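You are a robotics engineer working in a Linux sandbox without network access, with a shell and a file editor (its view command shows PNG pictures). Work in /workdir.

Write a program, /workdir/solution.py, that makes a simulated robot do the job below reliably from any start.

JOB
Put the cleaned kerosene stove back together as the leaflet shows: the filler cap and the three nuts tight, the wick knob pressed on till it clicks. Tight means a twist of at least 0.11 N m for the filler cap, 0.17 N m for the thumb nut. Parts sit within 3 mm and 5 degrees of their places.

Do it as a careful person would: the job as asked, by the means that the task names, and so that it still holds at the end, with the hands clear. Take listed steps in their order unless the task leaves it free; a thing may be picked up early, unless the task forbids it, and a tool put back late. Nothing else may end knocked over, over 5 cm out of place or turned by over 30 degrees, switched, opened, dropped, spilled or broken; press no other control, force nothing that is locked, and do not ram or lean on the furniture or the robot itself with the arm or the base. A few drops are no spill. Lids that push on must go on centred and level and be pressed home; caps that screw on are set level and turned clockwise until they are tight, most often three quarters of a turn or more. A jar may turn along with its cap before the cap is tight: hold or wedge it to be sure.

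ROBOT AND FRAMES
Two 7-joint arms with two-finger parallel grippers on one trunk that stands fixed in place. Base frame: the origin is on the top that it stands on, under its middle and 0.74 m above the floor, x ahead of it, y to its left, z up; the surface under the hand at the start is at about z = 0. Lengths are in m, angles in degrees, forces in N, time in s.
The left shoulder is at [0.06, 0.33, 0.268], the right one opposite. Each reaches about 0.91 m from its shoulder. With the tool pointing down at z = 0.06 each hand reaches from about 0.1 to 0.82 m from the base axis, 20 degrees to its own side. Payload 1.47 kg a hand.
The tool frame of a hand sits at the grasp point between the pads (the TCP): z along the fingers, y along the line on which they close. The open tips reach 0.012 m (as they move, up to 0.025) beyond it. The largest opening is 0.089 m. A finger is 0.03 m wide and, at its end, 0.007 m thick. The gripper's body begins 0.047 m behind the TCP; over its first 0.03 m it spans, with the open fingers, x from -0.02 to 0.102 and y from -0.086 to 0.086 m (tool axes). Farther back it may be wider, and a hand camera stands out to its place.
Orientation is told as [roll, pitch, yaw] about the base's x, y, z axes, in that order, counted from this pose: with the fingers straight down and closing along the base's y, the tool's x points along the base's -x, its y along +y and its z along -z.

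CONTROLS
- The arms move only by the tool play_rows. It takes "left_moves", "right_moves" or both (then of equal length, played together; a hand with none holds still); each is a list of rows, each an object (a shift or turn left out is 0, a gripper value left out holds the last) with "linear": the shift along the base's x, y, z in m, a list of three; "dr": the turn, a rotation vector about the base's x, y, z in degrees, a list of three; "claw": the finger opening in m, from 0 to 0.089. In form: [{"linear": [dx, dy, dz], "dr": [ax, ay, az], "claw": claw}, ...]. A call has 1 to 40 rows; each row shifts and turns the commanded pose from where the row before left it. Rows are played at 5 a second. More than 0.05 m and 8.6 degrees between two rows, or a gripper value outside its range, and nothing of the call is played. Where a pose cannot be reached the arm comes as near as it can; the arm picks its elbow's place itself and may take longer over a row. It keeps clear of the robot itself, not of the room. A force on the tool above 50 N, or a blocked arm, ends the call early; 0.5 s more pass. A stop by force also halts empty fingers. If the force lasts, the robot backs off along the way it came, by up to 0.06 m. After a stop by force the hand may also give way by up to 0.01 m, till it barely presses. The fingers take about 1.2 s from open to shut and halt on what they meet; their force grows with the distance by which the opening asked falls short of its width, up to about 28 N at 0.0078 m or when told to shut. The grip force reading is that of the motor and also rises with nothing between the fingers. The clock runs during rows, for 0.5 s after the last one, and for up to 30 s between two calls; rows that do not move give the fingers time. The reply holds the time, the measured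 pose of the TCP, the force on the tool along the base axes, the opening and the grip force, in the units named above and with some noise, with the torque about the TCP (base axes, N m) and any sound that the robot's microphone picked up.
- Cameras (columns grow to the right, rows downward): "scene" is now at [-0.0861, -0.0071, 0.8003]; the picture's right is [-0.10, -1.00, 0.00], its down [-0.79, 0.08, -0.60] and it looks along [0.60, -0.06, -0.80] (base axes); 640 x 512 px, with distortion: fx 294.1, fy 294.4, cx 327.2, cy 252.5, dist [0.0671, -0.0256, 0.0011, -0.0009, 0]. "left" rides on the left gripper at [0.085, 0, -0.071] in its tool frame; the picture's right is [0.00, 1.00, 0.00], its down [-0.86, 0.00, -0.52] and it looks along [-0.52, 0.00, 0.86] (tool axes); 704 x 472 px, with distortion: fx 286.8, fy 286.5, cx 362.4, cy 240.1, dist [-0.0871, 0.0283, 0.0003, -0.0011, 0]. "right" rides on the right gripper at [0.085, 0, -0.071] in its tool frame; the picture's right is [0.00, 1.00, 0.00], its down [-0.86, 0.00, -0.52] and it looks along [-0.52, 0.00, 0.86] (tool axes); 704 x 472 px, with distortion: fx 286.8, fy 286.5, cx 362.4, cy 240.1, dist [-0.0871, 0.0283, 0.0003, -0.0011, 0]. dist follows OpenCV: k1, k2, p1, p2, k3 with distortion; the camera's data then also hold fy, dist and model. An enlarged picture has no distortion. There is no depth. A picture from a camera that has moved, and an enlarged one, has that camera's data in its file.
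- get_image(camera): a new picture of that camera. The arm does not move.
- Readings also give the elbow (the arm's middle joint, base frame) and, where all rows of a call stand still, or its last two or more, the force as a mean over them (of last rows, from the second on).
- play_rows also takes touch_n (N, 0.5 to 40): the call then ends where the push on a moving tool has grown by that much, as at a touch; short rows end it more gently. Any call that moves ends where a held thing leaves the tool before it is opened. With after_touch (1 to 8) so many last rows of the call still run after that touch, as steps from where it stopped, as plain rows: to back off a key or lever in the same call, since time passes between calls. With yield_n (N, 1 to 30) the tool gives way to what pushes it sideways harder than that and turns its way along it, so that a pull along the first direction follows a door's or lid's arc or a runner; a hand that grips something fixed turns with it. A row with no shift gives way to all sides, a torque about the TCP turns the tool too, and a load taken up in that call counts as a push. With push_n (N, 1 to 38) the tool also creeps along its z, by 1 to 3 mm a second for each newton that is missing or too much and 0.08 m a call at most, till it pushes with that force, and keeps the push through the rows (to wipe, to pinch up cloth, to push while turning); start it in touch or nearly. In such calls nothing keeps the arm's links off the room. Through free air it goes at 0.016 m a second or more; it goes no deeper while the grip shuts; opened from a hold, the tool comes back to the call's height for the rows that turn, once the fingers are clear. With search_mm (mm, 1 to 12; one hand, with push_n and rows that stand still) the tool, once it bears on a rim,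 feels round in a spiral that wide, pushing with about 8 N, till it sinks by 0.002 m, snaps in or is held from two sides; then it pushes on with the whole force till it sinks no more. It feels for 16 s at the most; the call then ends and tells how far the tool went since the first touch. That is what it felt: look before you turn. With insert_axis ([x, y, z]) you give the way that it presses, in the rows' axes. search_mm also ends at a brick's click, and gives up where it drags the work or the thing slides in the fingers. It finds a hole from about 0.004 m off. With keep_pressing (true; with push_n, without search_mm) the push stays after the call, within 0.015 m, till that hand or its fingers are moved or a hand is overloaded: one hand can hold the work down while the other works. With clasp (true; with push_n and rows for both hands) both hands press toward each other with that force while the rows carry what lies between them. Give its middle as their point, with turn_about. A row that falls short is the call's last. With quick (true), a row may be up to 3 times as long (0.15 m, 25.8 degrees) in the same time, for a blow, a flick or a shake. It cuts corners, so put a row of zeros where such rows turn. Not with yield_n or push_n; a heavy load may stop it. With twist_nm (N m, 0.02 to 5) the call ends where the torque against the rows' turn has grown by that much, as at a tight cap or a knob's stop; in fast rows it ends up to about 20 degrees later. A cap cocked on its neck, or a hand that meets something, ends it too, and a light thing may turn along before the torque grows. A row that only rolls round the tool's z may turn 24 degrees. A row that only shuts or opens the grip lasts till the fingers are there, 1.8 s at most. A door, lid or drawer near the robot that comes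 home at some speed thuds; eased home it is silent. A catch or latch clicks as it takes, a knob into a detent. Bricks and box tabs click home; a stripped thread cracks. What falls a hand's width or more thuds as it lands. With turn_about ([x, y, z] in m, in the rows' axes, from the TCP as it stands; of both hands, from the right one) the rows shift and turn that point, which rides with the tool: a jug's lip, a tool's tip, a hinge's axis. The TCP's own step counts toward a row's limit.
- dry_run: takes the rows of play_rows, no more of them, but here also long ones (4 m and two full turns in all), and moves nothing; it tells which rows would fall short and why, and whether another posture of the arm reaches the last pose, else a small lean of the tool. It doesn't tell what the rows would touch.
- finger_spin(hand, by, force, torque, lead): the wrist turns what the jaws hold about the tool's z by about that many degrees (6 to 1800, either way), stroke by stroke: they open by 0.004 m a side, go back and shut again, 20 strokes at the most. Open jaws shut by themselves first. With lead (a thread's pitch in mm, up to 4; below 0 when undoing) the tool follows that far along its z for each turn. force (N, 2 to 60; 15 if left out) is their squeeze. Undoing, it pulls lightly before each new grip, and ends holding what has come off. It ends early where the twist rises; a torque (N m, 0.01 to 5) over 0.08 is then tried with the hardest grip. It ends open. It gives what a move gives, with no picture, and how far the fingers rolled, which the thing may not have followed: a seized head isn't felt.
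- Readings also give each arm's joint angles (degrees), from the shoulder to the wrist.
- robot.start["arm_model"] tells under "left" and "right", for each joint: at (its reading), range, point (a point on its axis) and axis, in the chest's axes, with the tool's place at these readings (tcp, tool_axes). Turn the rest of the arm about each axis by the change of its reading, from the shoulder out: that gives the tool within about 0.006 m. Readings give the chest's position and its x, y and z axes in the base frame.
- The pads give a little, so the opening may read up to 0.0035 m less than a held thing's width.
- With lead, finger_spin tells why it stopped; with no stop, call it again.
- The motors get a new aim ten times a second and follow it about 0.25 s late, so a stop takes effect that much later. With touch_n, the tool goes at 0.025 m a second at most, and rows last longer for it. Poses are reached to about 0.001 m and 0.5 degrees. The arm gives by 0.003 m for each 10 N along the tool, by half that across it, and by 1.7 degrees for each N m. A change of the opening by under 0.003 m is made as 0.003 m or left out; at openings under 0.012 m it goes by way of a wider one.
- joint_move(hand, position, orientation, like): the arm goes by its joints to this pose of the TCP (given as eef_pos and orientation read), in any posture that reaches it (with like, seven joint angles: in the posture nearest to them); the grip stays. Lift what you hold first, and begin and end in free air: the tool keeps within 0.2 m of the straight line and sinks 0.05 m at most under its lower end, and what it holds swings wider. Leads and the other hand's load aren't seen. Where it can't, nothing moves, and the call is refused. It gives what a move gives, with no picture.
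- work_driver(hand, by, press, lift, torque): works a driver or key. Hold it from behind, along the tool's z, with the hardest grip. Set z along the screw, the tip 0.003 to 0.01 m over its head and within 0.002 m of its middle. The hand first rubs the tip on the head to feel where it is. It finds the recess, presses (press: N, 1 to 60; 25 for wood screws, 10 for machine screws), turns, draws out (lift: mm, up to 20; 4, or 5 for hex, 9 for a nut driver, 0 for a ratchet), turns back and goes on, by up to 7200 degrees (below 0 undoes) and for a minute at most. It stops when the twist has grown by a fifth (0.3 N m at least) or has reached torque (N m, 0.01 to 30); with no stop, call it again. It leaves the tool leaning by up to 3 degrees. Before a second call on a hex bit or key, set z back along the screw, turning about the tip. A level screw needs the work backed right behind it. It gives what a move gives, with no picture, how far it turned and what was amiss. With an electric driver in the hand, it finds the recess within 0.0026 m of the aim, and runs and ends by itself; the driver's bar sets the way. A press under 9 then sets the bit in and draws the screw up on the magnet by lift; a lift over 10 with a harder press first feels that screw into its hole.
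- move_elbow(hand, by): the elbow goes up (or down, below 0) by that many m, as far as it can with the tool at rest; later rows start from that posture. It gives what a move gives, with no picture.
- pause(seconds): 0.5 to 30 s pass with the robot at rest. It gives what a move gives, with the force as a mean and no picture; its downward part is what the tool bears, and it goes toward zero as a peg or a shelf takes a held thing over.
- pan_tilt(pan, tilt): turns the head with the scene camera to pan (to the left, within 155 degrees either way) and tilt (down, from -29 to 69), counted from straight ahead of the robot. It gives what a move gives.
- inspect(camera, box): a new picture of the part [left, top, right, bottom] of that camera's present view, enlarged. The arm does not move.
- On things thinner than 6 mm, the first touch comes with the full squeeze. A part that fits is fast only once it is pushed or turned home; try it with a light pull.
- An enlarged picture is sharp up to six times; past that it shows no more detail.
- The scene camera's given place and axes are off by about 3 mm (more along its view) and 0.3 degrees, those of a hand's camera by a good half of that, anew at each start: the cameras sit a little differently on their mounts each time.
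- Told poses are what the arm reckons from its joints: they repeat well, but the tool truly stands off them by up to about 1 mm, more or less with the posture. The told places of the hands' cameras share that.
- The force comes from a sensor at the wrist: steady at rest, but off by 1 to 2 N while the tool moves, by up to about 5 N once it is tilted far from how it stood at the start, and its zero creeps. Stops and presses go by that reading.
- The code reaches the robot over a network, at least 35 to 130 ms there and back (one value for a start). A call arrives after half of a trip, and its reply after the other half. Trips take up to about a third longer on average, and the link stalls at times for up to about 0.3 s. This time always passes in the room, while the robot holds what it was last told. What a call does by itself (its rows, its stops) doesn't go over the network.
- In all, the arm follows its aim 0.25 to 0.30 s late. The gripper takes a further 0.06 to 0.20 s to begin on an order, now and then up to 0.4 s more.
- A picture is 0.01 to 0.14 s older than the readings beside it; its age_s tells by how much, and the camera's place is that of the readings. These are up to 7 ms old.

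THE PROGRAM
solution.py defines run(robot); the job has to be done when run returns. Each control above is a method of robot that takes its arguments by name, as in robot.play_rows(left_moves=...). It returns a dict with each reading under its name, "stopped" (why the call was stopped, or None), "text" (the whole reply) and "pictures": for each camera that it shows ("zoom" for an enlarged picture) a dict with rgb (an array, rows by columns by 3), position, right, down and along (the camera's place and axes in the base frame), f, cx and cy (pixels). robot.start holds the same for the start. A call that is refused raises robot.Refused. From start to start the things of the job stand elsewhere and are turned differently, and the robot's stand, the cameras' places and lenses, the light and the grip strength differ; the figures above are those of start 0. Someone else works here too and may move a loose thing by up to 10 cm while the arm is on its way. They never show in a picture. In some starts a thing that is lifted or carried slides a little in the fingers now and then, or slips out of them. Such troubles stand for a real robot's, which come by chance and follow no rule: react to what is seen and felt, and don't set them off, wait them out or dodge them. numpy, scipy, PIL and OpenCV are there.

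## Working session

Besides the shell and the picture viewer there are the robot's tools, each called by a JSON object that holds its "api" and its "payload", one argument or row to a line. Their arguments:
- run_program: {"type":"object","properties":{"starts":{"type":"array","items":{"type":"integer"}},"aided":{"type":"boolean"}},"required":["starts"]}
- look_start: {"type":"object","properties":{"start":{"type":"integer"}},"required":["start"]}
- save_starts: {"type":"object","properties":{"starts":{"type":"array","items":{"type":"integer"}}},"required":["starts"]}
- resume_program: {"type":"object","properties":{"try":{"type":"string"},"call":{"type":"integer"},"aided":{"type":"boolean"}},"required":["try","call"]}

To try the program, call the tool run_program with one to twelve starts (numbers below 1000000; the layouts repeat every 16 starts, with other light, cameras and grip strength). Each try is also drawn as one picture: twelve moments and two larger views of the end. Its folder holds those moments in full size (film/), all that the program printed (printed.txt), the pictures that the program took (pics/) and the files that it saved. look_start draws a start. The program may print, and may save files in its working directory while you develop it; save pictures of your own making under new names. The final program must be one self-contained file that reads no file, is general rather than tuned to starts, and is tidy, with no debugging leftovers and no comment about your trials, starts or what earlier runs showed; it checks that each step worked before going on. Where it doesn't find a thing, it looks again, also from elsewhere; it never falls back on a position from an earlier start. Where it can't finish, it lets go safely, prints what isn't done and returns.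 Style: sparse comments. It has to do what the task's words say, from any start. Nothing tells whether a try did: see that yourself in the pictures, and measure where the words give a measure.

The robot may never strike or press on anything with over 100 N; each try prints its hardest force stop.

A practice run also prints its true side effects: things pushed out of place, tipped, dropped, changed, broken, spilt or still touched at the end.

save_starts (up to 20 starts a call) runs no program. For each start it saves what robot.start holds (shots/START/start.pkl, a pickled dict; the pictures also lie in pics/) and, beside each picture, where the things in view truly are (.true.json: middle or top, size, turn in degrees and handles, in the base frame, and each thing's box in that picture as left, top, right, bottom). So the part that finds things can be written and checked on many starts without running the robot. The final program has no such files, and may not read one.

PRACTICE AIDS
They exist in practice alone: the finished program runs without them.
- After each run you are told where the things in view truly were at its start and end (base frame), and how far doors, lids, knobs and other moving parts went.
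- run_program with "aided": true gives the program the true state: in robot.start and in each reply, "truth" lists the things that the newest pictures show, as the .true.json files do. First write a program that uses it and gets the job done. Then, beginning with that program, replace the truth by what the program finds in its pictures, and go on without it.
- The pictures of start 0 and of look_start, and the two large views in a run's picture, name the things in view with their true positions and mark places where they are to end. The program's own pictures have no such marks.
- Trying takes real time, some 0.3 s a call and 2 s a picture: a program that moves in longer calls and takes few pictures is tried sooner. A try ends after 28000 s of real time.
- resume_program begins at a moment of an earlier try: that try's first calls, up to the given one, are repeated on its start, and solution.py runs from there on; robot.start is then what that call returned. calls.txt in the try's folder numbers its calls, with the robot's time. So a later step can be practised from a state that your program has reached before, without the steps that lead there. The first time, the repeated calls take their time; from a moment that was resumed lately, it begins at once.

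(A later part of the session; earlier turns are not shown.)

```bash
cd /workdir; sed -n 1,420p solution.py
```

```text
"""Reassembles the kerosene stove in the leaflet's order."""
import copy
import functools
import itertools
import re

import cv2
import numpy as np
from scipy import ndimage
from scipy.spatial.transform import Rotation

MM = 0.001
X, Y, Z = np.eye(3)
DOWN = np.diag([-1.0, 1.0, -1.0])


def unit(v):
    return v / (np.linalg.norm(v, axis=-1, keepdims=True) + 1e-12)


def pose(rot=np.eye(3), at=(0, 0, 0)):
    T = np.eye(4)
    T[:3, :3], T[:3, 3] = rot, at
    return T


def shift(x=0.0, y=0.0, z=0.0):
    return pose(at=(x, y, z))


def turn(axis, degrees):
    return Rotation.from_rotvec(np.asarray(axis, float) * np.radians(degrees)).as_matrix()


def spun(degrees):
    return pose(turn(Z, degrees))


def raised(T, height):
    return shift(z=height) @ T


def nudge(v):
    return pose(Rotation.from_rotvec(v[3:]).as_matrix(), v[:3])


def inv(T):
    return pose(T[:3, :3].T, -T[:3, :3].T @ T[:3, 3])


def carry(T, points):
    return np.asarray(points) @ T[:3, :3].T + T[:3, 3]


def angle(a, b):
    return np.degrees(np.arccos(np.clip(unit(a) @ unit(b), -1, 1)))


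def swing(a, b):
    """Smallest rotation that takes direction a to direction b."""
    axis = np.cross(a, b)
    if np.linalg.norm(axis) < 1e-9:
        axis = np.cross(a, X if abs(a[0]) < 0.9 else Y)
    return turn(unit(axis), angle(a, b))


def heading(degrees):
    return turn(Z, degrees) @ X


def bearing(v):
    return np.degrees(np.arctan2(v[1], v[0]))


def tilt(T):
    return angle(T[:3, 2], Z)


def gap(a, b):
    return float(np.hypot(*(a[:2] - b[:2])))


class Shape:
    """Turned profiles (x, y, [(r, z), ...]) and boxes (yaw, low, high), given in mm."""

    def __init__(self, turned=(), boxes=()):
        self.given, self.cones, self.skins, points, along = (turned, boxes), [], {}, [], []
        for x, y, profile in turned:
            centre, profile = np.array([x, y]) * MM, np.array(profile, float) * MM
            self.cones += [(*centre, *a, *(b - a)) for a, b in zip(profile, profile[1:])]
            for r, z in dict.fromkeys(map(tuple, profile[profile[:, 0] > 0])):
                a = np.linspace(0, 2 * np.pi, 96 if r > 0.04 else 48 if r > 0.005 else 16, endpoint=False)
                points.append(np.c_[centre + r * np.c_[np.cos(a), np.sin(a)], a * 0 + z])
                along.append(np.c_[-np.sin(a), np.cos(a), a * 0] * r * a[1])
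        self.cones = np.array(self.cones).reshape(-1, 6)
        self.boxes = [(turn(Z, yaw), np.array(low) * MM, np.array(high) * MM) for yaw, low, high in boxes]
        for rot, low, high in self.boxes:
            for k, corner in np.ndindex(3, 4):
                pick = np.roll([0, corner % 2, corner // 2], k)
                steps = np.linspace(0.1, 0.9, 6)[:, None] * np.eye(3)[k]
                points.append((low + (pick + steps) * (high - low)) @ rot.T)
                along.append(np.tile(rot[:, k] * (high - low)[k] / 6, (6, 1)))
        self.points, self.along = np.vstack(points), np.vstack(along)
        self.radius, self.height = np.hypot(*self.points[:, :2].T).max(), self.points[:, 2].max()
        self.size = np.hypot(self.radius, self.height / 2)

    def joined(self, other, at):
        """This shape with another one standing upright at a point of it."""
        (x, y, z), (turned, boxes) = at / MM, other.given
        return Shape([*self.given[0], *((x + u, y + v, np.add(profile, [0, z])) for u, v, profile in turned)],
                     [*self.given[1], *((yaw, low + z * Z, high + z * Z) for yaw, low, high in boxes)])

    def middle(self, T):
        return carry(T, Z * self.height / 2)

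    def posed(self, middle, rot):
        return pose(rot, middle) @ shift(z=-self.height / 2)

    def edges(self, eye):
        """Points and tangents of all rims, and of the walls' outlines as seen from eye."""
        walls = self.cones[(np.abs(self.cones[:, 5]) > 3.5 * MM) & (np.abs(self.cones[:, 4]) < 1e-6)]
        offset = eye[:2] - walls[:, :2]
        spread = np.arccos(np.minimum(walls[:, 2] / np.hypot(*offset.T), 1))
        a = np.arctan2(offset[:, 1], offset[:, 0])[:, None] + np.outer(spread, [-1, 1])
        sides = np.empty((len(walls), 2, 12, 3))
        sides[..., 0] = (walls[:, :1] + walls[:, 2:3] * np.cos(a))[..., None]
        sides[..., 1] = (walls[:, 1:2] + walls[:, 2:3] * np.sin(a))[..., None]
        sides[..., 2] = (walls[:, 3:4] + walls[:, 5:6] * np.linspace(0.08, 0.92, 12))[:, None]
        upward = np.outer(np.repeat(walls[:, 5] / 12, 24), Z)
        return np.vstack([self.points, sides.reshape(-1, 3)]), np.vstack([self.along, upward])

    def hides(self, eye, points, slack=0.3 * MM):
        """Which of the points lie behind this shape as seen from eye."""
        ray = points - eye
        ray = np.where(np.abs(ray) < 1e-7, 1e-7, ray)
        end = 1 - slack / np.linalg.norm(ray, axis=1, keepdims=True)
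        x, y, r, z, dr, dz = self.cones.T
        t0, dt = (z - eye[2]) / ray[:, 2:], dz / ray[:, 2:]
        ax, ay = eye[0] - x + ray[:, :1] * t0, eye[1] - y + ray[:, 1:2] * t0
        bx, by = ray[:, :1] * dt, ray[:, 1:2] * dt
        a, b, c = bx * bx + by * by - dr * dr + 1e-18, ax * bx + ay * by - r * dr, ax * ax + ay * ay - r * r
        square = b * b - a * c
        hidden = np.zeros(len(points), bool)
        for sign in (-1, 1):
            s = (-b + sign * np.sqrt(np.maximum(square, 0))) / a
            t = t0 + s * dt
            hidden |= ((square > 0) & (s >= 0) & (s <= 1) & (t > 0) & (t < end)).any(1)
        for rot, low, high in self.boxes:
            step = ray @ rot
            step = np.where(np.abs(step) < 1e-9, 1e-9, step)
            t = np.sort([(low - eye @ rot) / step, (high - eye @ rot) / step], axis=0)
            enter, leave = t[0].max(1), t[1].min(1)
            hidden |= (leave - enter > 1e-4) & (leave > 0) & (enter < end[:, 0])
        return hidden

    def skin(self, spacing=2 * MM):
        """Points all over the surface."""
        def steps(length):
            return np.linspace(0, 1, int(np.ceil(length / spacing)) + 1)

        if spacing not in self.skins:
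            points = []
            for x, y, r, z, dr, dz in self.cones:
                for s in steps(np.hypot(dr, dz)):
                    a = 2 * np.pi * steps(2 * np.pi * (r + s * dr))
                    points.append(np.c_[np.cos(a), np.sin(a), 0 * a] * (r + s * dr) + [x, y, z + s * dz])
            for rot, low, high in self.boxes:
                grid = np.stack(np.meshgrid(*map(steps, high - low)), -1).reshape(-1, 3)
                points.append((low + grid[((grid == 0) | (grid == 1)).any(1)] * (high - low)) @ rot.T)
            self.skins[spacing] = np.vstack(points)
        return self.skins[spacing]


def tube(inner, outer, height, beads=()):
    return [(inner, 0), *((outer, z) for z in (0, *beads, height)), (inner, height), (inner, 0)]


def peg(radius, foot, top, chamfer):
    return [(radius, foot), (radius, top - chamfer), (radius - chamfer, top), (0, top)]


def polar(radius, degrees):
    return radius * heading(degrees)[:2]


RODS = [polar(88, a) for a in (30, 150, 270)]
NECK, SPINDLE = polar(84, 90), polar(84, 210)
TANK = Shape([(0, 0, [(110, 0), (110, 51.5), (103, 60), (0, 60)]),
              (0, 0, [(49.3, 60), (49.3, 65.2), (47.5, 67), (43.7, 67), (43.7, 60)]),
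              (0, 0, peg(21.5, 60, 100, 2)), (0, 0, peg(16.35, 100, 108, 1.5)),
              (*NECK, [(11.4, 60), (11.4, 72), (10.3, 73.2), (8.9, 73.2), (0, 73.2)]),
              (*SPINDLE, [(7, 60), (7, 64), (0, 64)]), (*SPINDLE, peg(3, 64, 76, 1)),
              *((*rod, [(3, 60), (3, 172), (2.9, 172), (2.9, 185.6), (2, 187), (0, 187)]) for rod in RODS)])
PLATE = Shape([(0, 0, tube(56, 109.8, 4)), *((*rod, [(3.6, 4), (3.6, 3.9)]) for rod in RODS)],
              [(a, (r0, -2, z0), (r1, 2, 34)) for a in (90, 210, 330) for r0, r1, z0 in ((36.5, 64, 25), (64, 105, 4))])
KNOB = Shape([(0, 0, [(0, 12), (3.1, 12), (3.1, 0), (12.7, 0), (12.7, 16.6), (11.4, 17.9), (0, 17.9)])])
CAP = Shape([(0, 0, [(0, 13), (12, 13), (12, 0), (15.2, 0), (15.2, 15.7), (0, 15.7)])])
RING = Shape([(0, 0, [(22, 0), (26, 0), (26, 43.8), (24.9, 45), (22, 45), (22, 0)])])
GUIDE = Shape([(0, 0, tube(26.45, 30, 38))])
INNER = Shape([(0, 0, [(0, 63), (17, 63), (17, 0), (20, 0), (20, 63)]), (0, 0, [(20, 63), (23, 63), (23, 66), (0, 70)])])
OUTER = Shape([(0, 0, tube(26.5, 30, 68))])
CHIMNEY = Shape([(0, 0, tube(49.7, 52.9, 106, (18, 88)))])
POST = Shape([(0, 0, tube(3.5, 8, 112))])
NUT = Shape([(0, 0, [(3.3, 0), (7.25, 0), (7.25, 4)]), (0, 0, [(7.25, 4), (12.5, 4), (12.5, 14), (3.3, 14), (3.3, 0)])])
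REVERSIBLE = GUIDE, OUTER, CHIMNEY, POST
GROUND = Shape([(0, 0, [(0, 0), (30, 0)])])
LEAFLET = Shape(boxes=[(0, (-195, -212, 30 * k), (-15 * k, 212, 30 * k + 30)) for k in range(9)])
LEDGE = np.linspace([-134, -210, 265], [-134, 210, 265], 22) * MM


def finger_tip(opening):
    """How far the fingertips reach beyond the TCP at this opening."""
    return float(np.interp(opening / MM, [4, 20, 35, 55, 70, 89], [24.8, 25.3, 24.7, 22.5, 19.5, 12.4])) * MM


@functools.lru_cache(None)
def gripper(opening_mm):
    """The fingers, the body and the camera of a hand, in the tool's frame."""
    half, tip, wide = opening_mm / 2, finger_tip(opening_mm * MM) / MM, 65 + opening_mm / 4

    def pair(*blocks):
        return [(yaw, (-x, y0, z0), (x, y1, z1)) for yaw in (0, 180) for x, y0, y1, z0, z1 in blocks]

    fingers = pair((12.5, half, half + 7, tip - 2, tip), (15, half, half + 7, tip - 39, tip - 2),
                   (8, half + 7, half + 13, tip - 39, tip - 8), (13, half, half + 17, tip - 52, tip - 39))
    body = pair((14, half + 10, half + 38, tip - 66, tip - 48), (16, 40, wide, -110, tip - 64), (20, 0, 55, -90, -47),
                (37, 0, 55, -160, -90), (48, 0, 48, -300, -160))
    camera = [(0, (20, -25, -105), (102, 25, -58)), (0, (-58, -18, -130), (-35, 18, -85))]
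    return Shape(boxes=fingers), Shape(boxes=body), Shape(boxes=camera)


def fingertips(opening):
    half, tip = opening / MM / 2, finger_tip(opening) / MM
    return Shape(boxes=[(yaw, (-12, half + 2, tip - 1), (12, half + 7, tip)) for yaw in (0, 180)])


EDGE = 0.03
FINEST = 4 / MM


def least(*values):
    return np.minimum.reduce(values)


TINTS = {"red": lambda light, red, blue: least(red - 0.25, blue + 0.12) * 6,
         "brass": lambda light, red, blue: least(-blue - 0.17, 0.5 * -blue - red + 0.03) * 8,
         "dark": lambda light, red, blue: least((-light - 0.35) * 4, (red + 0.3) * 8, (0.12 - red) * 10, (blue + 0.04) * 10),
         "pale": lambda light, red, blue: least((light + 0.6) * 4, (red + 0.3) * 8, (0.08 - red) * 10, blue * 15),
         "wood": lambda light, red, blue: least((light + 0.45) * 5, (0.07 - abs(red)) * 20, (0.1 - abs(blue)) * 15),
         "paper": lambda light, red, blue: (blue - 0.1) * 10}


def lookup(image, uv):
    uv = np.asarray(uv, np.float32)
    return cv2.remap(image, uv[..., 0], uv[..., 1], cv2.INTER_LINEAR, borderMode=cv2.BORDER_REPLICATE)


class View:
    """An undistorted picture; mount is its camera's calibration, shared by all its pictures."""

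    def __init__(self, picture, mount, hands=(), table=None):
        axes = Rotation.from_matrix(np.c_[picture["right"], picture["down"], picture["along"]])
        self.told, self.mount, self.hands = pose(axes.as_matrix(), picture["position"]), mount, list(hands)
        self.table = table
        self.show(picture["rgb"], picture["f"], np.array([picture["cx"], picture["cy"]]))

    def show(self, rgb, f, centre):
        self.rgb, self.f, self.centre = rgb, f, centre
        self.log = cv2.GaussianBlur(np.log(rgb.astype(np.float32) + 25), (0, 0), 0.7)

    @property
    def camera(self):
        return self.told @ nudge(self.mount)

    def project(self, points):
        q = carry(inv(self.camera), points)
        return self.centre + self.f * q[..., :2] / np.maximum(q[..., 2:], 0.01)

    def ray(self, uv):
        uv = (np.asarray(uv, float) - self.centre) / self.f
        return unit(np.concatenate([uv, np.ones_like(uv[..., :1])], -1) @ self.camera[:3, :3].T)

    def at_height(self, uv, z):
        eye, ray = self.camera[:3, 3], self.ray(uv)
        return eye + ray * (z - eye[2]) / np.minimum(ray[..., 2:], -1e-3)

    def scale(self, point):
        return self.f / max(carry(inv(self.camera), point)[2], 0.03)

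    def inside(self, uv, margin=3):
        return ((uv > margin) & (uv < np.array(self.rgb.shape[1::-1]) - margin)).all(-1)

    def covered(self, points, others=()):
        hidden = ~self.inside(self.project(points)) | (carry(inv(self.camera), points)[:, 2] < 0.02)
        eye = self.camera[:3, 3]
        for shape, T in [*self.hands, *others]:
            hidden |= shape.hides(carry(inv(T), eye), carry(inv(T), points))
        return hidden

    def around(self, point, half, scale):
        """The square round a point, thinned to at most scale pixels a metre; None if out of sight."""
        here, uv = self.scale(point), self.project(point)
        low, high = np.clip(uv + np.c_[[-1.4, 1.4]] * half * here, 0, self.rgb.shape[1::-1]).astype(int)
        k = min(1.0, scale / here)
        if min(high - low) * k < 9:
            return None
        rgb = cv2.resize(self.rgb[low[1]:high[1], low[0]:high[0]], None, fx=k, fy=k, interpolation=cv2.INTER_AREA)
        part = copy.copy(self)
        part.show(rgb, self.f * k, (self.centre - low + 0.5) * k - 0.5)
        return part

    def tint(self, name):
        """How well each pixel fits a tint, from 0 to 1; colours count from that of the table."""
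        r, g, b = np.moveaxis(self.log - self.table, -1, 0)
        return np.clip(0.5 + TINTS[name]((r + g + b) / 3, r - g, b - g), 0, 1).astype(np.float32)

    def silhouette(self, things):
        mask = np.zeros(self.rgb.shape[:2], np.uint8)
        for shape, T in things:
            uv = self.project(carry(T, shape.skin(5 * MM)))
            mask[tuple(uv[self.inside(uv, 0)].astype(int).T[::-1])] = 1
        return cv2.morphologyEx(mask, cv2.MORPH_CLOSE, np.ones((9, 9)))

    def edge_maps(self):
        """Edge strength from 0 to 1 for eight directions of the normal."""
        gy, gx = np.gradient(self.log, axis=(0, 1))
        across = np.array([np.linalg.norm(gx * np.cos(a) + gy * np.sin(a), axis=2) for a in np.arange(8) * np.pi / 8])
        clean = np.maximum(across - 1.5 * np.roll(across, 4, axis=0), 0)
        clean = np.maximum(clean - 0.5 * ndimage.gaussian_filter(clean, (0, 2, 2)), 0)
        return (clean / (clean + 0.7 * EDGE)).astype(np.float32)


class Outline:
    """The edges of a posed shape that a view should show, and how they move with the pose."""

    def __init__(self, view, shape, T, others=()):
        self.view = view
        rel = inv(view.camera) @ T
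        eye = inv(rel)[:3, 3]
        points, along = shape.edges(eye)
        facing = np.flatnonzero(~shape.hides(eye, points))
        shown = facing[~view.covered(carry(T, points[facing]), others)]
        points, along = points[shown], along[shown] @ rel[:3, :3].T
        q = carry(rel, points)
        flat = q[:, :2] / q[:, 2:]
        self.uv = view.centre + view.f * flat
        step = along[:, :2] - flat * along[:, 2:]
        self.length, self.tangent = np.linalg.norm(step, axis=1), unit(step)
        self.normal = self.tangent[:, ::-1] * [-1, 1]
        pull = np.c_[self.normal, -(self.normal * flat).sum(1)] * view.f / q[:, 2:]
        local = pull @ rel[:3, :3]
        self.by_pose = np.c_[local, np.cross(points, local)]
        self.by_mount = -np.c_[pull, np.cross(q, pull)]

    def match(self, reach):
        """Offset in pixels to the likeliest edge near each point, and its weight from 0 to 1."""
        if not len(self.uv):
            return np.zeros(0), np.zeros(0)
        span = int(reach) + 2
        line = self.uv[:, None] + np.arange(-span - 2, span + 3)[:, None] * self.normal[:, None]
        colour = sum(lookup(self.view.log, line + k * self.tangent[:, None]) for k in (-2, 0, 2)) / 3
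        slope = np.linalg.norm(colour[:, 2:] - colour[:, :-2], axis=2) / 2
        before, here, after = slope[:, :-2], slope[:, 1:-1], slope[:, 2:]
        offset = np.arange(-span, span + 1) + (before - after) / np.minimum(2 * (before - 2 * here + after), -1e-9)
        weight = ((here > before) & (here >= after)) * here ** 2 / (here ** 2 + EDGE ** 2)
        best = np.arange(len(line)), np.argmax(weight * np.exp(-2 * np.minimum(np.abs(offset) / reach, 9) ** 2), 1)
        found = np.abs(offset[best]) < reach
        return np.where(found, offset[best], 0), weight[best] * found

    def sweep(self, maps, reach):
        """Edge score for every shift of the outline by up to reach pixels; maps are padded by reach."""
        direction = np.round(np.arctan2(self.normal[:, 1], self.normal[:, 0]) * 8 / np.pi).astype(int) % 8
        u, v = np.round(self.uv).astype(int).T
        windows = np.lib.stride_tricks.sliding_window_view(maps, (2 * reach + 1,) * 2, axis=(1, 2))
        return np.tensordot(self.length.astype(np.float32), windows[direction, v, u], 1) - 0.2 * self.length.sum()


def freedom(side, along, lean, spin):
    """Standard deviations of a pose: mm across and along its axis, degrees of lean and spin."""
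    return np.array([side * MM, side * MM, along * MM, *np.radians([lean, lean, spin])]) + 1e-9


FIXED, LOOSE, SLIDING = freedom(0, 0, 0, 0), freedom(10, 10, 15, 0), freedom(10, 0, 0, 5)


def thinned(views, shape, T, pixels, half=1.6):
    parts = (view.around(shape.middle(T), half * shape.size, pixels / shape.size) for view in views)
    return [part for part in parts if part is not None]


def polish(views, shape, T, sigma=LOOSE, others=(), coarsest=28, sway=FIXED):
    """Fits a pose to the edges, from coarse pictures to fine ones; and the camera's mount, as far as sway allows."""
    drift, prior, finest = np.zeros(12), np.r_[sigma, sway] ** -2, shape.size * FINEST
    for pixels in np.geomspace(coarsest, finest, 1 + int(np.log2(finest / coarsest) + 0.5)):
        scaled = thinned(views, shape, T, pixels)
        for reach in (4, 3, 2) if scaled else ():
            rows, offsets, weights = [], [], []
            for view in scaled:
                outline = Outline(view, shape, T, others)
                offset, weight = outline.match(reach)
                noise = np.hypot(0.4, 0.2 * MM * view.scale(shape.middle(T)))
                rows.append(np.c_[outline.by_pose, outline.by_mount])
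                offsets.append(offset)
                weights.append(weight * 40 / max(len(weight), 100) / noise ** 2)
            J, offset, weight, x = np.vstack(rows), np.concatenate(offsets), np.concatenate(weights), np.zeros(12)
            for _ in range(5):
                w = weight / (1 + ((offset - J @ x) / (0.3 * reach)) ** 2)
                x = np.linalg.solve(J.T @ (J * w[:, None]) + np.diag(prior), J.T @ (w * offset) - prior * drift)
            T, drift = T @ nudge(x[:6]), drift + x
            views[0].mount += x[6:]
    return T


def evidence(views, shape, T, others):
    """The normals and lengths of the expected edges, and how clearly each is shown."""
    rows = [np.zeros((0, 4))]
    for view in thinned(views, shape, T, shape.size * FINEST):
        outline = Outline(view, shape, T, others)
        offset, weight = outline.match(2.5)
        rows.append(np.c_[outline.normal, outline.length, weight * np.exp(-(offset / 1.5) ** 2)])
```

```bash
cd /workdir; sed -n 420,860p solution.py
```

```text
        rows.append(np.c_[outline.normal, outline.length, weight * np.exp(-(offset / 1.5) ** 2)])
    rows = np.vstack(rows)
    return rows[:, :2], rows[:, 2], rows[:, 3]


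def support(views, shape, T, others=()):
    """The share of the expected edges that the views show, and the length of edge that this explains."""
    _, length, shown = evidence(views, shape, T, others)
    return length @ shown / max(length.sum(), shape.size), length @ (shown - 0.3)


def firmness(view, shape, T, others=()):
    """The support in the direction that has least of it, which tells a rod from a mere line."""
    normal, length, shown = evidence([view], shape, T, others)
    expected = normal.T * length @ normal + 0.05 * shape.size * np.eye(2)
    return np.linalg.eigvals(np.linalg.solve(expected, normal.T * (length * shown) @ normal)).real.min()


def sphere(step, limit=180):
    """Directions about step degrees apart, up to limit degrees from the vertical."""
    return [turn(Z, around) @ turn(Y, lean)
            for lean in np.arange(0, limit + 1, step)
            for around in np.linspace(0, 360, max(1, round(360 * np.sin(np.radians(lean)) / step)), endpoint=False)]


def crossing(rays, near, weight=0.02):
    """The point nearest to some (eye, direction) rays, drawn a little toward near."""
    forms = [np.eye(3) - np.outer(d, d) for _, d in rays]
    return np.linalg.solve(sum(forms) + weight * np.eye(3), sum(F @ e for F, (e, _) in zip(forms, rays)) + weight * near)


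def rank(views, shape, guesses, doubt, others=(), mask=lambda view: 1):
    """The guesses, each moved sideways by up to doubt onto the edges within the mask, the best first."""
    middles = np.array([shape.middle(T) for T in guesses])
    centre = middles.mean(0)
    spread = np.linalg.norm(middles - centre, axis=1).max()
    coarse = thinned(views, shape, shape.posed(centre, np.eye(3)), 26, 1.3 + (doubt + spread) / shape.size)
    reaches = [max(2, int(doubt * view.scale(centre))) for view in coarse]
    maps = [np.pad(view.edge_maps() * mask(view), ((0, 0), (r, r), (r, r))) for view, r in zip(coarse, reaches)]
    ranked = []
    for T, middle in zip(guesses, middles):
        total, rays = 0.0, []
        for view, edge_map, reach in zip(coarse, maps, reaches):
            score = Outline(view, shape, T, others).sweep(edge_map, reach)
            v, u = np.unravel_index(np.argmax(score), score.shape)
            if score[v, u] > 0:
                total += score[v, u] * view.f / view.scale(middle)
                rays.append((view.camera[:3, 3], view.ray(view.project(middle) + [u - reach, v - reach])))
        ranked.append((total, shape.posed(crossing(rays, middle), T[:3, :3])))
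    return sorted(ranked, key=lambda item: -item[0])


def search(views, shape, guesses, doubt, sigma=LOOSE, others=(), keep=6):
    """The best pose that can be had from the guesses, with its support."""
    fits = [polish(views, shape, T, sigma, others) for _, T in rank(views, shape, guesses, doubt, others)[:keep]]
    (share, _), T = max(((support(views, shape, T, others), T) for T in fits), key=lambda item: item[0][1])
    return T, share


def colour_share(views, shape, T, tint, others=()):
    """How much of the visible surface has the tint."""
    skin, values = shape.skin(shape.size / 6), [np.zeros(1)]
    for view in thinned(views, shape, T, 40):
        points = carry(T, skin[~shape.hides(carry(inv(T), view.camera[:3, 3]), skin)])
        points = points[~view.covered(points, others)]
        if len(points):
            values.append(lookup(view.tint(tint), view.project(points)[None])[0])
    return np.concatenate(values).mean()


OPEN, WRIST, LINKS = 0.089, 0.247, np.array([0.2977, 0.3512])


class Retry(Exception):
    """A step went wrong in a way that a fresh look may mend."""


class GiveUp(Exception):
    """The job cannot be finished."""


def upright(yaw, at=(0, 0, 0)):
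    return pose(turn(Z, yaw) @ DOWN, at)


def lean_and_yaw(T):
    lean = swing(-Z, T[:3, 2])
    return Rotation.from_matrix(lean).as_rotvec(), bearing(lean.T @ T[:3, :3] @ DOWN @ X)


def difference(a, b):
    return b[:3, 3] - a[:3, 3], Rotation.from_matrix(b[:3, :3] @ a[:3, :3].T).as_rotvec(degrees=True)


def between(a, b, share):
    move, spin = difference(a, b)
    return pose(turn(spin, share) @ a[:3, :3], a[:3, 3] + share * move)


class Arm:
    """One arm with its camera. aim is the commanded pose, grasp the tool's pose in the frame of the part that
    it holds, free the height above which the hand may move sideways, ledge the leaflet's top edge."""

    def __init__(self, robot, name):
        self.robot, self.name, self.side = robot, name, 1 if name == "left" else -1
        self.shoulder = np.add(robot.start["chest position"], robot.start["arm_model"][name]["point"][0])
        self.heard = ""
        self.read(robot.start)
        self.aim, self.mount, self.moving = self.pose, np.zeros(6), False
        self.other = self.table = self.ledge = self.part = self.grasp = self.grip = None
        self.free = 0.0
        self.lens = robot.start["pictures"][name]
        self.eye = inv(self.pose) @ View(self.lens, self.mount).told

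    def read(self, reply):
        if self.name + "_eef_pos" in reply:
            at, turned, self.force, self.torque, self.opening, self.joints, self.elbow = (
                np.array(reply[f"{self.name}_{key}"])
                for key in ("eef_pos", "orientation", "wrist_force", "torque", "gripper_width", "joint angles", "elbow"))
            self.pose = pose(Rotation.from_euler("xyz", turned, degrees=True).as_matrix() @ DOWN, at)
            self.opening = float(self.opening)
        self.heard += "".join(re.findall(r"heard:(.*)", reply["text"]))
        return reply

    def look(self, point=None, half=None):
        """An enlarged picture round a point, or the whole view."""
        self.settle()
        size = np.array(self.lens["rgb"].shape[1::-1])
        low, high = np.zeros(2), size
        if point is not None:
            q = carry(inv(self.pose @ self.eye), point)
            K = np.array([[self.lens["f"], 0, self.lens["cx"]], [0, self.lens["f"], self.lens["cy"]], [0, 0, 1]])
            uv = cv2.projectPoints(q[None], np.zeros(3), np.zeros(3), K, np.asarray(self.lens["dist"], float))[0].ravel()
            span = size / 2 * np.clip(2 * half * self.lens["f"] / max(q[2], 0.03) / size[1], 1 / 6, 1)
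            low = np.clip(uv - span, 0, size - 2 * span)
            high = low + 2 * span
        reply = self.read(self.robot.inspect(camera=self.name, box=[int(v) for v in (*low, *high)]))
        view = View(reply["pictures"]["zoom"], self.mount, table=self.table)
        view.hands = self.hand()[:2] + self.other.hand()
        return view

    def hand(self):
        return [(shape, self.pose) for shape in gripper(round(self.opening / MM))]

    def stretch(self, T):
        """Distance from the shoulder to the wrist that a tool pose takes; the arm spans 0.649 m."""
        axis = T[:3, 2]
        v = T[:3, 3] - WRIST * axis - self.shoulder
        return np.hypot(v @ axis, np.linalg.norm(v - (v @ axis) * axis) - 0.076)

    def outward(self, point):
        return bearing(point - self.shoulder)

    def winding(self, T):
        """The tool's yaw counted from the arm's direction; the wrist has its stop near 0 and 360."""
        return (lean_and_yaw(T)[1] - self.outward(T[:3, 3])) % 360

    def posture(self, T):
        """The joint angles for a tool pose, with the elbow at its highest."""
        axis = T[:3, 2]
        forearm = hub = T[:3, 3] - WRIST * axis - self.shoulder
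        for _ in range(2):
            wrist = hub - 0.076 * unit(forearm - (forearm @ axis) * axis)
            span = np.linalg.norm(wrist)
            corners = np.degrees(np.arccos(np.clip((span ** 2 + LINKS ** 2 - LINKS[::-1] ** 2) / (2 * span * LINKS), -1, 1)))
            upper, lower = angle(wrist, Z) + [-1, 1] * (corners + [10.2, 12.8])
            frame = turn(Z, bearing(wrist)) @ turn(Y, lower)
            forearm = frame[:, 2]
        first, fifth, last = self.side * np.array([-bearing(wrist), -bearing(axis @ frame), bearing(forearm @ T[:3, :3])])
        return np.array([first, upper, 0, lower - upper, fifth, angle(axis, forearm), last])

    def clearance(self, joints):
        """The room between the upper arm, which bulges to its inner side, and the leaflet's top edge."""
        frame = pose(turn(Z, -self.side * joints[0]) @ turn(Y, joints[1]), self.shoulder)
        edge = carry(inv(frame), self.ledge) * [1, -self.side, 1]
        return np.linalg.norm(edge - np.clip(edge, [0, 0, 0.1], [0, 0.04, 0.25]), axis=1).min() - 0.08

    def forearm(self, T, joints):
        """Points along the forearm's axis, from the wrist on."""
        axis, along = T[:3, 2], turn(Z, -self.side * joints[0]) @ turn(Y, joints[1] + joints[3]) @ Z
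        return T[:3, 3] - WRIST * axis - 0.076 * unit(along - (along @ axis) * axis) - np.outer(np.arange(5) * 0.05, along)

    def effort(self, T, rise, terrain):
        """A cost for a tool pose that has to be left upward; infinite where the arm cannot do so."""
        stretch = max(self.stretch(T), self.stretch(raised(T, rise)))
        off, lean = abs(self.winding(T) - 180), angle(T[:3, 2], -Z)
        if stretch > 0.638 or off > 135 or gap(T[:3, 3], self.shoulder) < 0.2:
            return np.inf
        joints = self.posture(T)
        room, (bend, roll, pitch, spin) = self.clearance(joints), np.abs(joints[3:])
        if room < 5 * MM or bend > 170 or roll > 75 and pitch > 15 or spin > 165 or terrain.grazes(self.forearm(T, joints)):
            return np.inf
        strain = np.array([(stretch - 0.6) / 0.04, (0.02 - room) / 0.008, (bend - 160) / 10, (25 - pitch) / 15])
        return np.maximum(strain, 0).sum() + (off / 135) ** 4 + (lean / 30) ** 2

    def within_reach(self, T, limit=0.62):
        while self.stretch(T) > limit and gap(T[:3, 3], self.shoulder) > 0.3:
            T = pose(at=-0.003 * heading(self.outward(T[:3, 3]))) @ T
        return T

    def ascent(self, T, height):
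        """Poses from T up to a height, as straight as the reach allows."""
        rise, limit = height - T[2, 3], max(self.stretch(T), 0.625)
        if rise < MM:
            return [T]
        middle, top = (self.within_reach(raised(T, share * rise), limit) for share in (0.5, 1))
        return [T, middle, top] if gap(top[:3, 3], T[:3, 3]) > 5 * MM else [T, top]

    def lift_elbow(self):
        """The elbow drifts sideways in time, which brings the upper arm down on to things."""
        wrist = carry(self.pose, -WRIST * Z)
        aside = (self.elbow - self.shoulder) @ heading(self.outward(wrist) + 90)
        if abs(aside) > 0.03:
            self.read(self.robot.move_elbow(hand=self.name, by=0.1))

    def path(self, goal, step=0.045, swivel=8.0, start=None):
        """Poses along a straight line to goal that turn the wrist the way round that it can."""
        start = self.aim if start is None else start
        (lean0, yaw0), (lean1, yaw1) = lean_and_yaw(start), lean_and_yaw(goal)
        spin = (yaw1 - yaw0 + 180) % 360 - 180
        if abs(spin) > 20:
            wound = self.winding(start)
            if np.allclose(start[:3, :3], self.aim[:3, :3]):
                wound += 360 * round((180 + self.side * self.joints[6] - wound) / 360)
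            spin += 360 * round((self.winding(goal) - wound - spin) / 360)
        move = goal[:3, 3] - start[:3, 3]
        if np.linalg.norm(move) < 1.5 * MM and np.linalg.norm(lean1) < 0.01 and np.linalg.norm(lean0) < 0.01:
            swivel *= 2
        sweep = np.hypot(spin, np.degrees(np.linalg.norm(lean1 - lean0))) + abs(spin) * np.linalg.norm(lean1) ** 2 / 4
        count = int(np.ceil(max(np.linalg.norm(move) / step, sweep / swivel, 1)))
        return [pose(Rotation.from_rotvec(lean0 + s * (lean1 - lean0)).as_matrix() @ turn(Z, yaw0 + s * spin) @ DOWN,
                     start[:3, 3] + s * move) for s in np.arange(1, count + 1) / count]

    def play(self, poses, claw=None, **options):
        """Runs through the poses; returns whether something stopped the tool early."""
        for first in range(0, len(poses), 40):
            part = [self.aim, *poses[first:first + 40]]
            rows = [dict(zip(("linear", "dr"), (v.tolist() for v in difference(a, b)))) for a, b in zip(part, part[1:])]
            if claw is not None:
                rows[0]["claw"] = float(np.clip(claw, 0, OPEN))
            stopped = self.read(self.robot.play_rows(**{self.name + "_moves": rows}, **options))["stopped"]
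            self.follow(part, stopped)
            if self.part and self.opening < self.grip - 2.5 * MM:
                self.part.lose(self.pose[:3, 3])
                self.part = None
                raise Retry("it slipped out of the fingers")
            if stopped:
                return True
        return False

    def follow(self, poses, stopped):
        """Keeps aim up to date after a call."""
        def error(T):
            move, spin = difference(T, self.pose)
            return np.linalg.norm(move) + MM * np.linalg.norm(spin)

        self.aim, self.moving = poses[-1], bool(stopped) or len(poses) < 3 or poses[-3] is not poses[-1]
        if stopped:
            self.aim = min((between(a, b, s) for a, b in zip(poses, poses[1:]) for s in np.linspace(0, 1, 11)), key=error)
        if "measured" in (stopped or "") or error(self.aim) > 3 * MM + 0.8 * MM * np.linalg.norm(self.force):
            self.aim = self.pose

    def settle(self):
        """Waits till the tool is at rest; returns the force on it."""
        if self.moving:
            self.play([self.aim] * 2)
        return self.force

    def go(self, *goals, claw=None):
        """A move through free air."""
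        for goals in (goals, goals[-1:]):
            poses = []
            for goal in goals:
                poses += poses[-1:] + self.path(goal, start=poses[-1] if poses else None)
            if self.play(poses + poses[-1:] * 2, claw):
                self.free = min(self.aim[2, 3] + 0.1, 0.4)
                raise Retry("the hand was stopped on its way")
            self.aim = between(self.aim, self.pose, 0.7)
            self.lift_elbow()
            move, spin = difference(self.pose, goals[-1])
            if np.linalg.norm(move) < 3 * MM and np.linalg.norm(spin) < 2:
                return
        self.untangle()
        raise Retry("the hand fell short of its goal")

    def untangle(self):
        """Takes the arm up and, by its joints, into its usual posture."""
        self.play(self.path(self.ascent(self.aim, 0.36)[-1]))
        at = self.pose[:3, 3] * [1, 1, 0] + 0.42 * Z
        goal = self.within_reach(upright(self.outward(at) + 180, at), 0.58)
        self.read(self.robot.joint_move(hand=self.name, position=goal[:3, 3].tolist(),
                                        orientation=[0, 0, float(lean_and_yaw(goal)[1])], like=self.posture(goal).tolist()))
        self.aim = self.pose

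    def steer(self, goal, point=np.zeros(3)):
        """A small, exact move: the measured place of a point of the tool decides."""
        for _ in range(3):
            poses = self.path(goal, 0.01, 3)
            self.play(poses + poses[-1:] * 2)
            self.aim = between(self.aim, self.pose, 0.7)
            if np.linalg.norm((carry(goal, point) - carry(self.pose, point)) * [1, 1, 0.6]) < 0.8 * MM:
                break

    def step(self, move):
        return self.play([pose(at=move) @ self.aim] * 3)

    def feel(self, height, force=5.0, step=0.005):
        """A slow move up or down that ends at a touch; returns whether it did."""
        return self.play(self.path(raised(self.aim, height), step), touch_n=force)

    def push(self, force, **options):
        """Creeps down until the tool bears on something with this force."""
        self.play([self.aim] * 5, push_n=force, insert_axis=[0, 0, -1], **options)
        self.aim = self.pose

    def jaws(self, opening):
        self.part = None
        self.play([self.aim], claw=opening)

    def clasp(self, part):
        self.jaws(0)
        if not -5 * MM < self.opening - part.width < 2 * MM:
            raise Retry("the fingers did not close on it")
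        self.grip = self.opening

    def unload(self, rest):
        """Gives way until the force is about what it was at rest."""
        for _ in range(5):
            load = self.settle() - rest
            if np.linalg.norm(load) < 2.5:
                break
            self.step(np.clip(load * [0.25, 0.25, 0.4], -3, 3) * MM)

    def twist(self, point):
        """The torque on the tool about the vertical through a point."""
        force = self.settle()
        return (self.torque + np.cross(self.pose[:3, 3] - point, force))[2]

    def withdraw(self, gently=0.025):
        """Straight up into free air, at first by feel."""
        height = self.free - self.aim[2, 3]
        if height > MM and self.feel(min(height, gently), 18):
            raise Retry("the hand caught on something")
        poses, self.free = self.ascent(self.aim, self.free)[1:], 0.0
        if poses:
            self.go(*poses)


def downward(poses):
    """Which of the tool poses lean little enough."""
    return -poses[:, 2, 2] > np.cos(np.radians(52))


class Part:
    """A loose part. Jaws close across hold (mm, in the part's frame) and reach depth beyond it; entry is the
    height at which it meets what guides it, seat the one at which it ends."""

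    def __init__(self, name, shape, tint, hold, depth, width, places, entry, seat, twist=0.0):
        self.name, self.shape, self.tint, self.places, self.twist = name, shape, tint, places, twist
        self.hold, self.depth, self.width = np.array(hold) * MM, depth * MM, width * MM
        self.entry, self.seat = entry * MM, seat * MM
        self.spins = np.array([spun(a) for a in range(0, 360, 120 if shape is PLATE else 10)])
        self.opening, self.release = self.width + 10 * MM, self.width + (4 if shape is CHIMNEY else 9) * MM
        self.at = self.place = self.last = None
        self.doubtful = self.done = self.clicked = False
        self.ghosts, self.tries = [], 0

    def grasps(self):
        """Costs and tool poses in the part's frame, the cheapest first. Leaning fingers may go less deep, and
        aside, so that their corners stay off the table whether the part stands or lies."""
        grasps, corner, margin = [], 13 * MM, 1.8 * MM
        for lean in range(-170, 181, 10):
            cos, _, sin = turn(Y, -lean) @ X
            end = self.hold[2] if cos > 0 else self.shape.height - self.hold[2]
            depths = {self.depth - less * MM for less in (0, 2, 4, 5)}
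            if abs(sin) > 0.6:
                depths.add(min(self.depth, (self.shape.radius - margin - corner * abs(cos)) / abs(sin)))
            for depth in depths:
                needed = corner - (end - margin - depth * abs(cos)) / max(abs(sin), 0.01)
                for aside, flip in itertools.product({0, np.clip(needed, 0, 8 * MM)}, (0, 180)[:1 + self.hold[:2].any()]):
                    tool = pose(turn(Z, flip) @ turn(Y, lean) @ DOWN, self.hold)
                    grasps.append((abs(lean) / 15 + (self.depth - depth + aside) / (3 * MM),
                                   tool @ shift(aside * np.sign(sin * cos), 0, depth - finger_tip(self.width))))
        return sorted(grasps, key=lambda choice: choice[0])

    def ways_round(self, T):
        """The pose, and the one end for end if that is just as good."""
        return [T, T @ pose(turn(Y, 180), Z * self.shape.height)][:1 + (self.shape in REVERSIBLE and tilt(T) > 30)]

    def lowest(self, T):
        return carry(T, self.shape.points)[:, 2].min()

    def stature(self, rot):
        return np.ptp(self.shape.points @ rot[2])

    def resting(self, point, rot):
        return self.shape.posed(point + Z * self.stature(rot) / 2, rot)

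    def tidied(self, T):
        """The pose upright if it nearly is; a round part's x axis in the plane of its lean."""
        axis, middle = T[:3, 2], self.shape.middle(T)
        if self.shape is PLATE:
            return pose(swing(axis, Z) @ T[:3, :3], T[:3, 3]) if tilt(T) < 1.2 else T
        axis = -axis if self.shape in REVERSIBLE and axis[2] < 0 else axis
        return self.shape.posed(middle, turn(Z, bearing(axis)) @ turn(Y, angle(axis, Z) * (angle(axis, Z) > 3)))

    def lose(self, point):
        self.at, self.place, self.last = None, None, point


def make_parts():
    centre = [np.zeros(2)]
    return [Part("wick knob", KNOB, "dark", (0, 0, 10), 6, 26, [SPINDLE], 76, 64),
            Part("filler cap", CAP, "red", (0, 0, 9), 5, 30, [NECK], 73, 62, twist=0.11),
            Part("wick ring", RING, "pale", (0, 0, 33), 12, 52, centre, 100, 60),
            Part("wick guide", GUIDE, "brass", (0, 0, 27), 11, 60, centre, 105, 60),
            Part("inner flame tube", INNER, "pale", (0, 0, 64.5), 12, 46, centre, 108, 100),
            Part("outer flame tube", OUTER, "dark", (0, 0, 54), 14, 60, centre, 105, 98),
            Part("chimney", CHIMNEY, "dark", (0, 50.2, 94), 12, 5.5, centre, 67, 60),
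            *(Part("spacer post", POST, "pale", (0, 0, 90), 16, 16, RODS, 187, 60) for _ in RODS),
            Part("top plate", PLATE, "dark", (0, 70.75, 29), 16, 68.5, centre, 187, 172),
            *(Part("thumb nut", NUT, "brass", (0, 0, 9), 3.5, 25, RODS, 187, 176, twist=0.17) for _ in RODS)]


class Terrain:
    """The heights of known things on a 1 mm grid, widened by several margins."""
    CORNER, CELLS = np.array([0.0, -0.8]), np.array([900, 1600])

    def __init__(self, things):
        heights = np.zeros(self.CELLS, np.float32)
        for shape, T in things:
            points = carry(T, shape.skin())
            np.maximum.at(heights, self.cells(points), points[:, 2])
        self.maps = {}
        for margin in range(2, 17, 2):
            heights = self.maps[margin] = cv2.dilate(heights, cv2.getStructuringElement(cv2.MORPH_ELLIPSE, (5, 5)))
        self.maps[46] = cv2.dilate(heights, np.ones((61, 61)))

    def cells(self, points):
        cells = ((points[..., :2] - self.CORNER) / MM + 0.5).astype(int)
        return tuple(np.moveaxis(np.clip(cells, 0, self.CELLS - 1), -1, 0))
```

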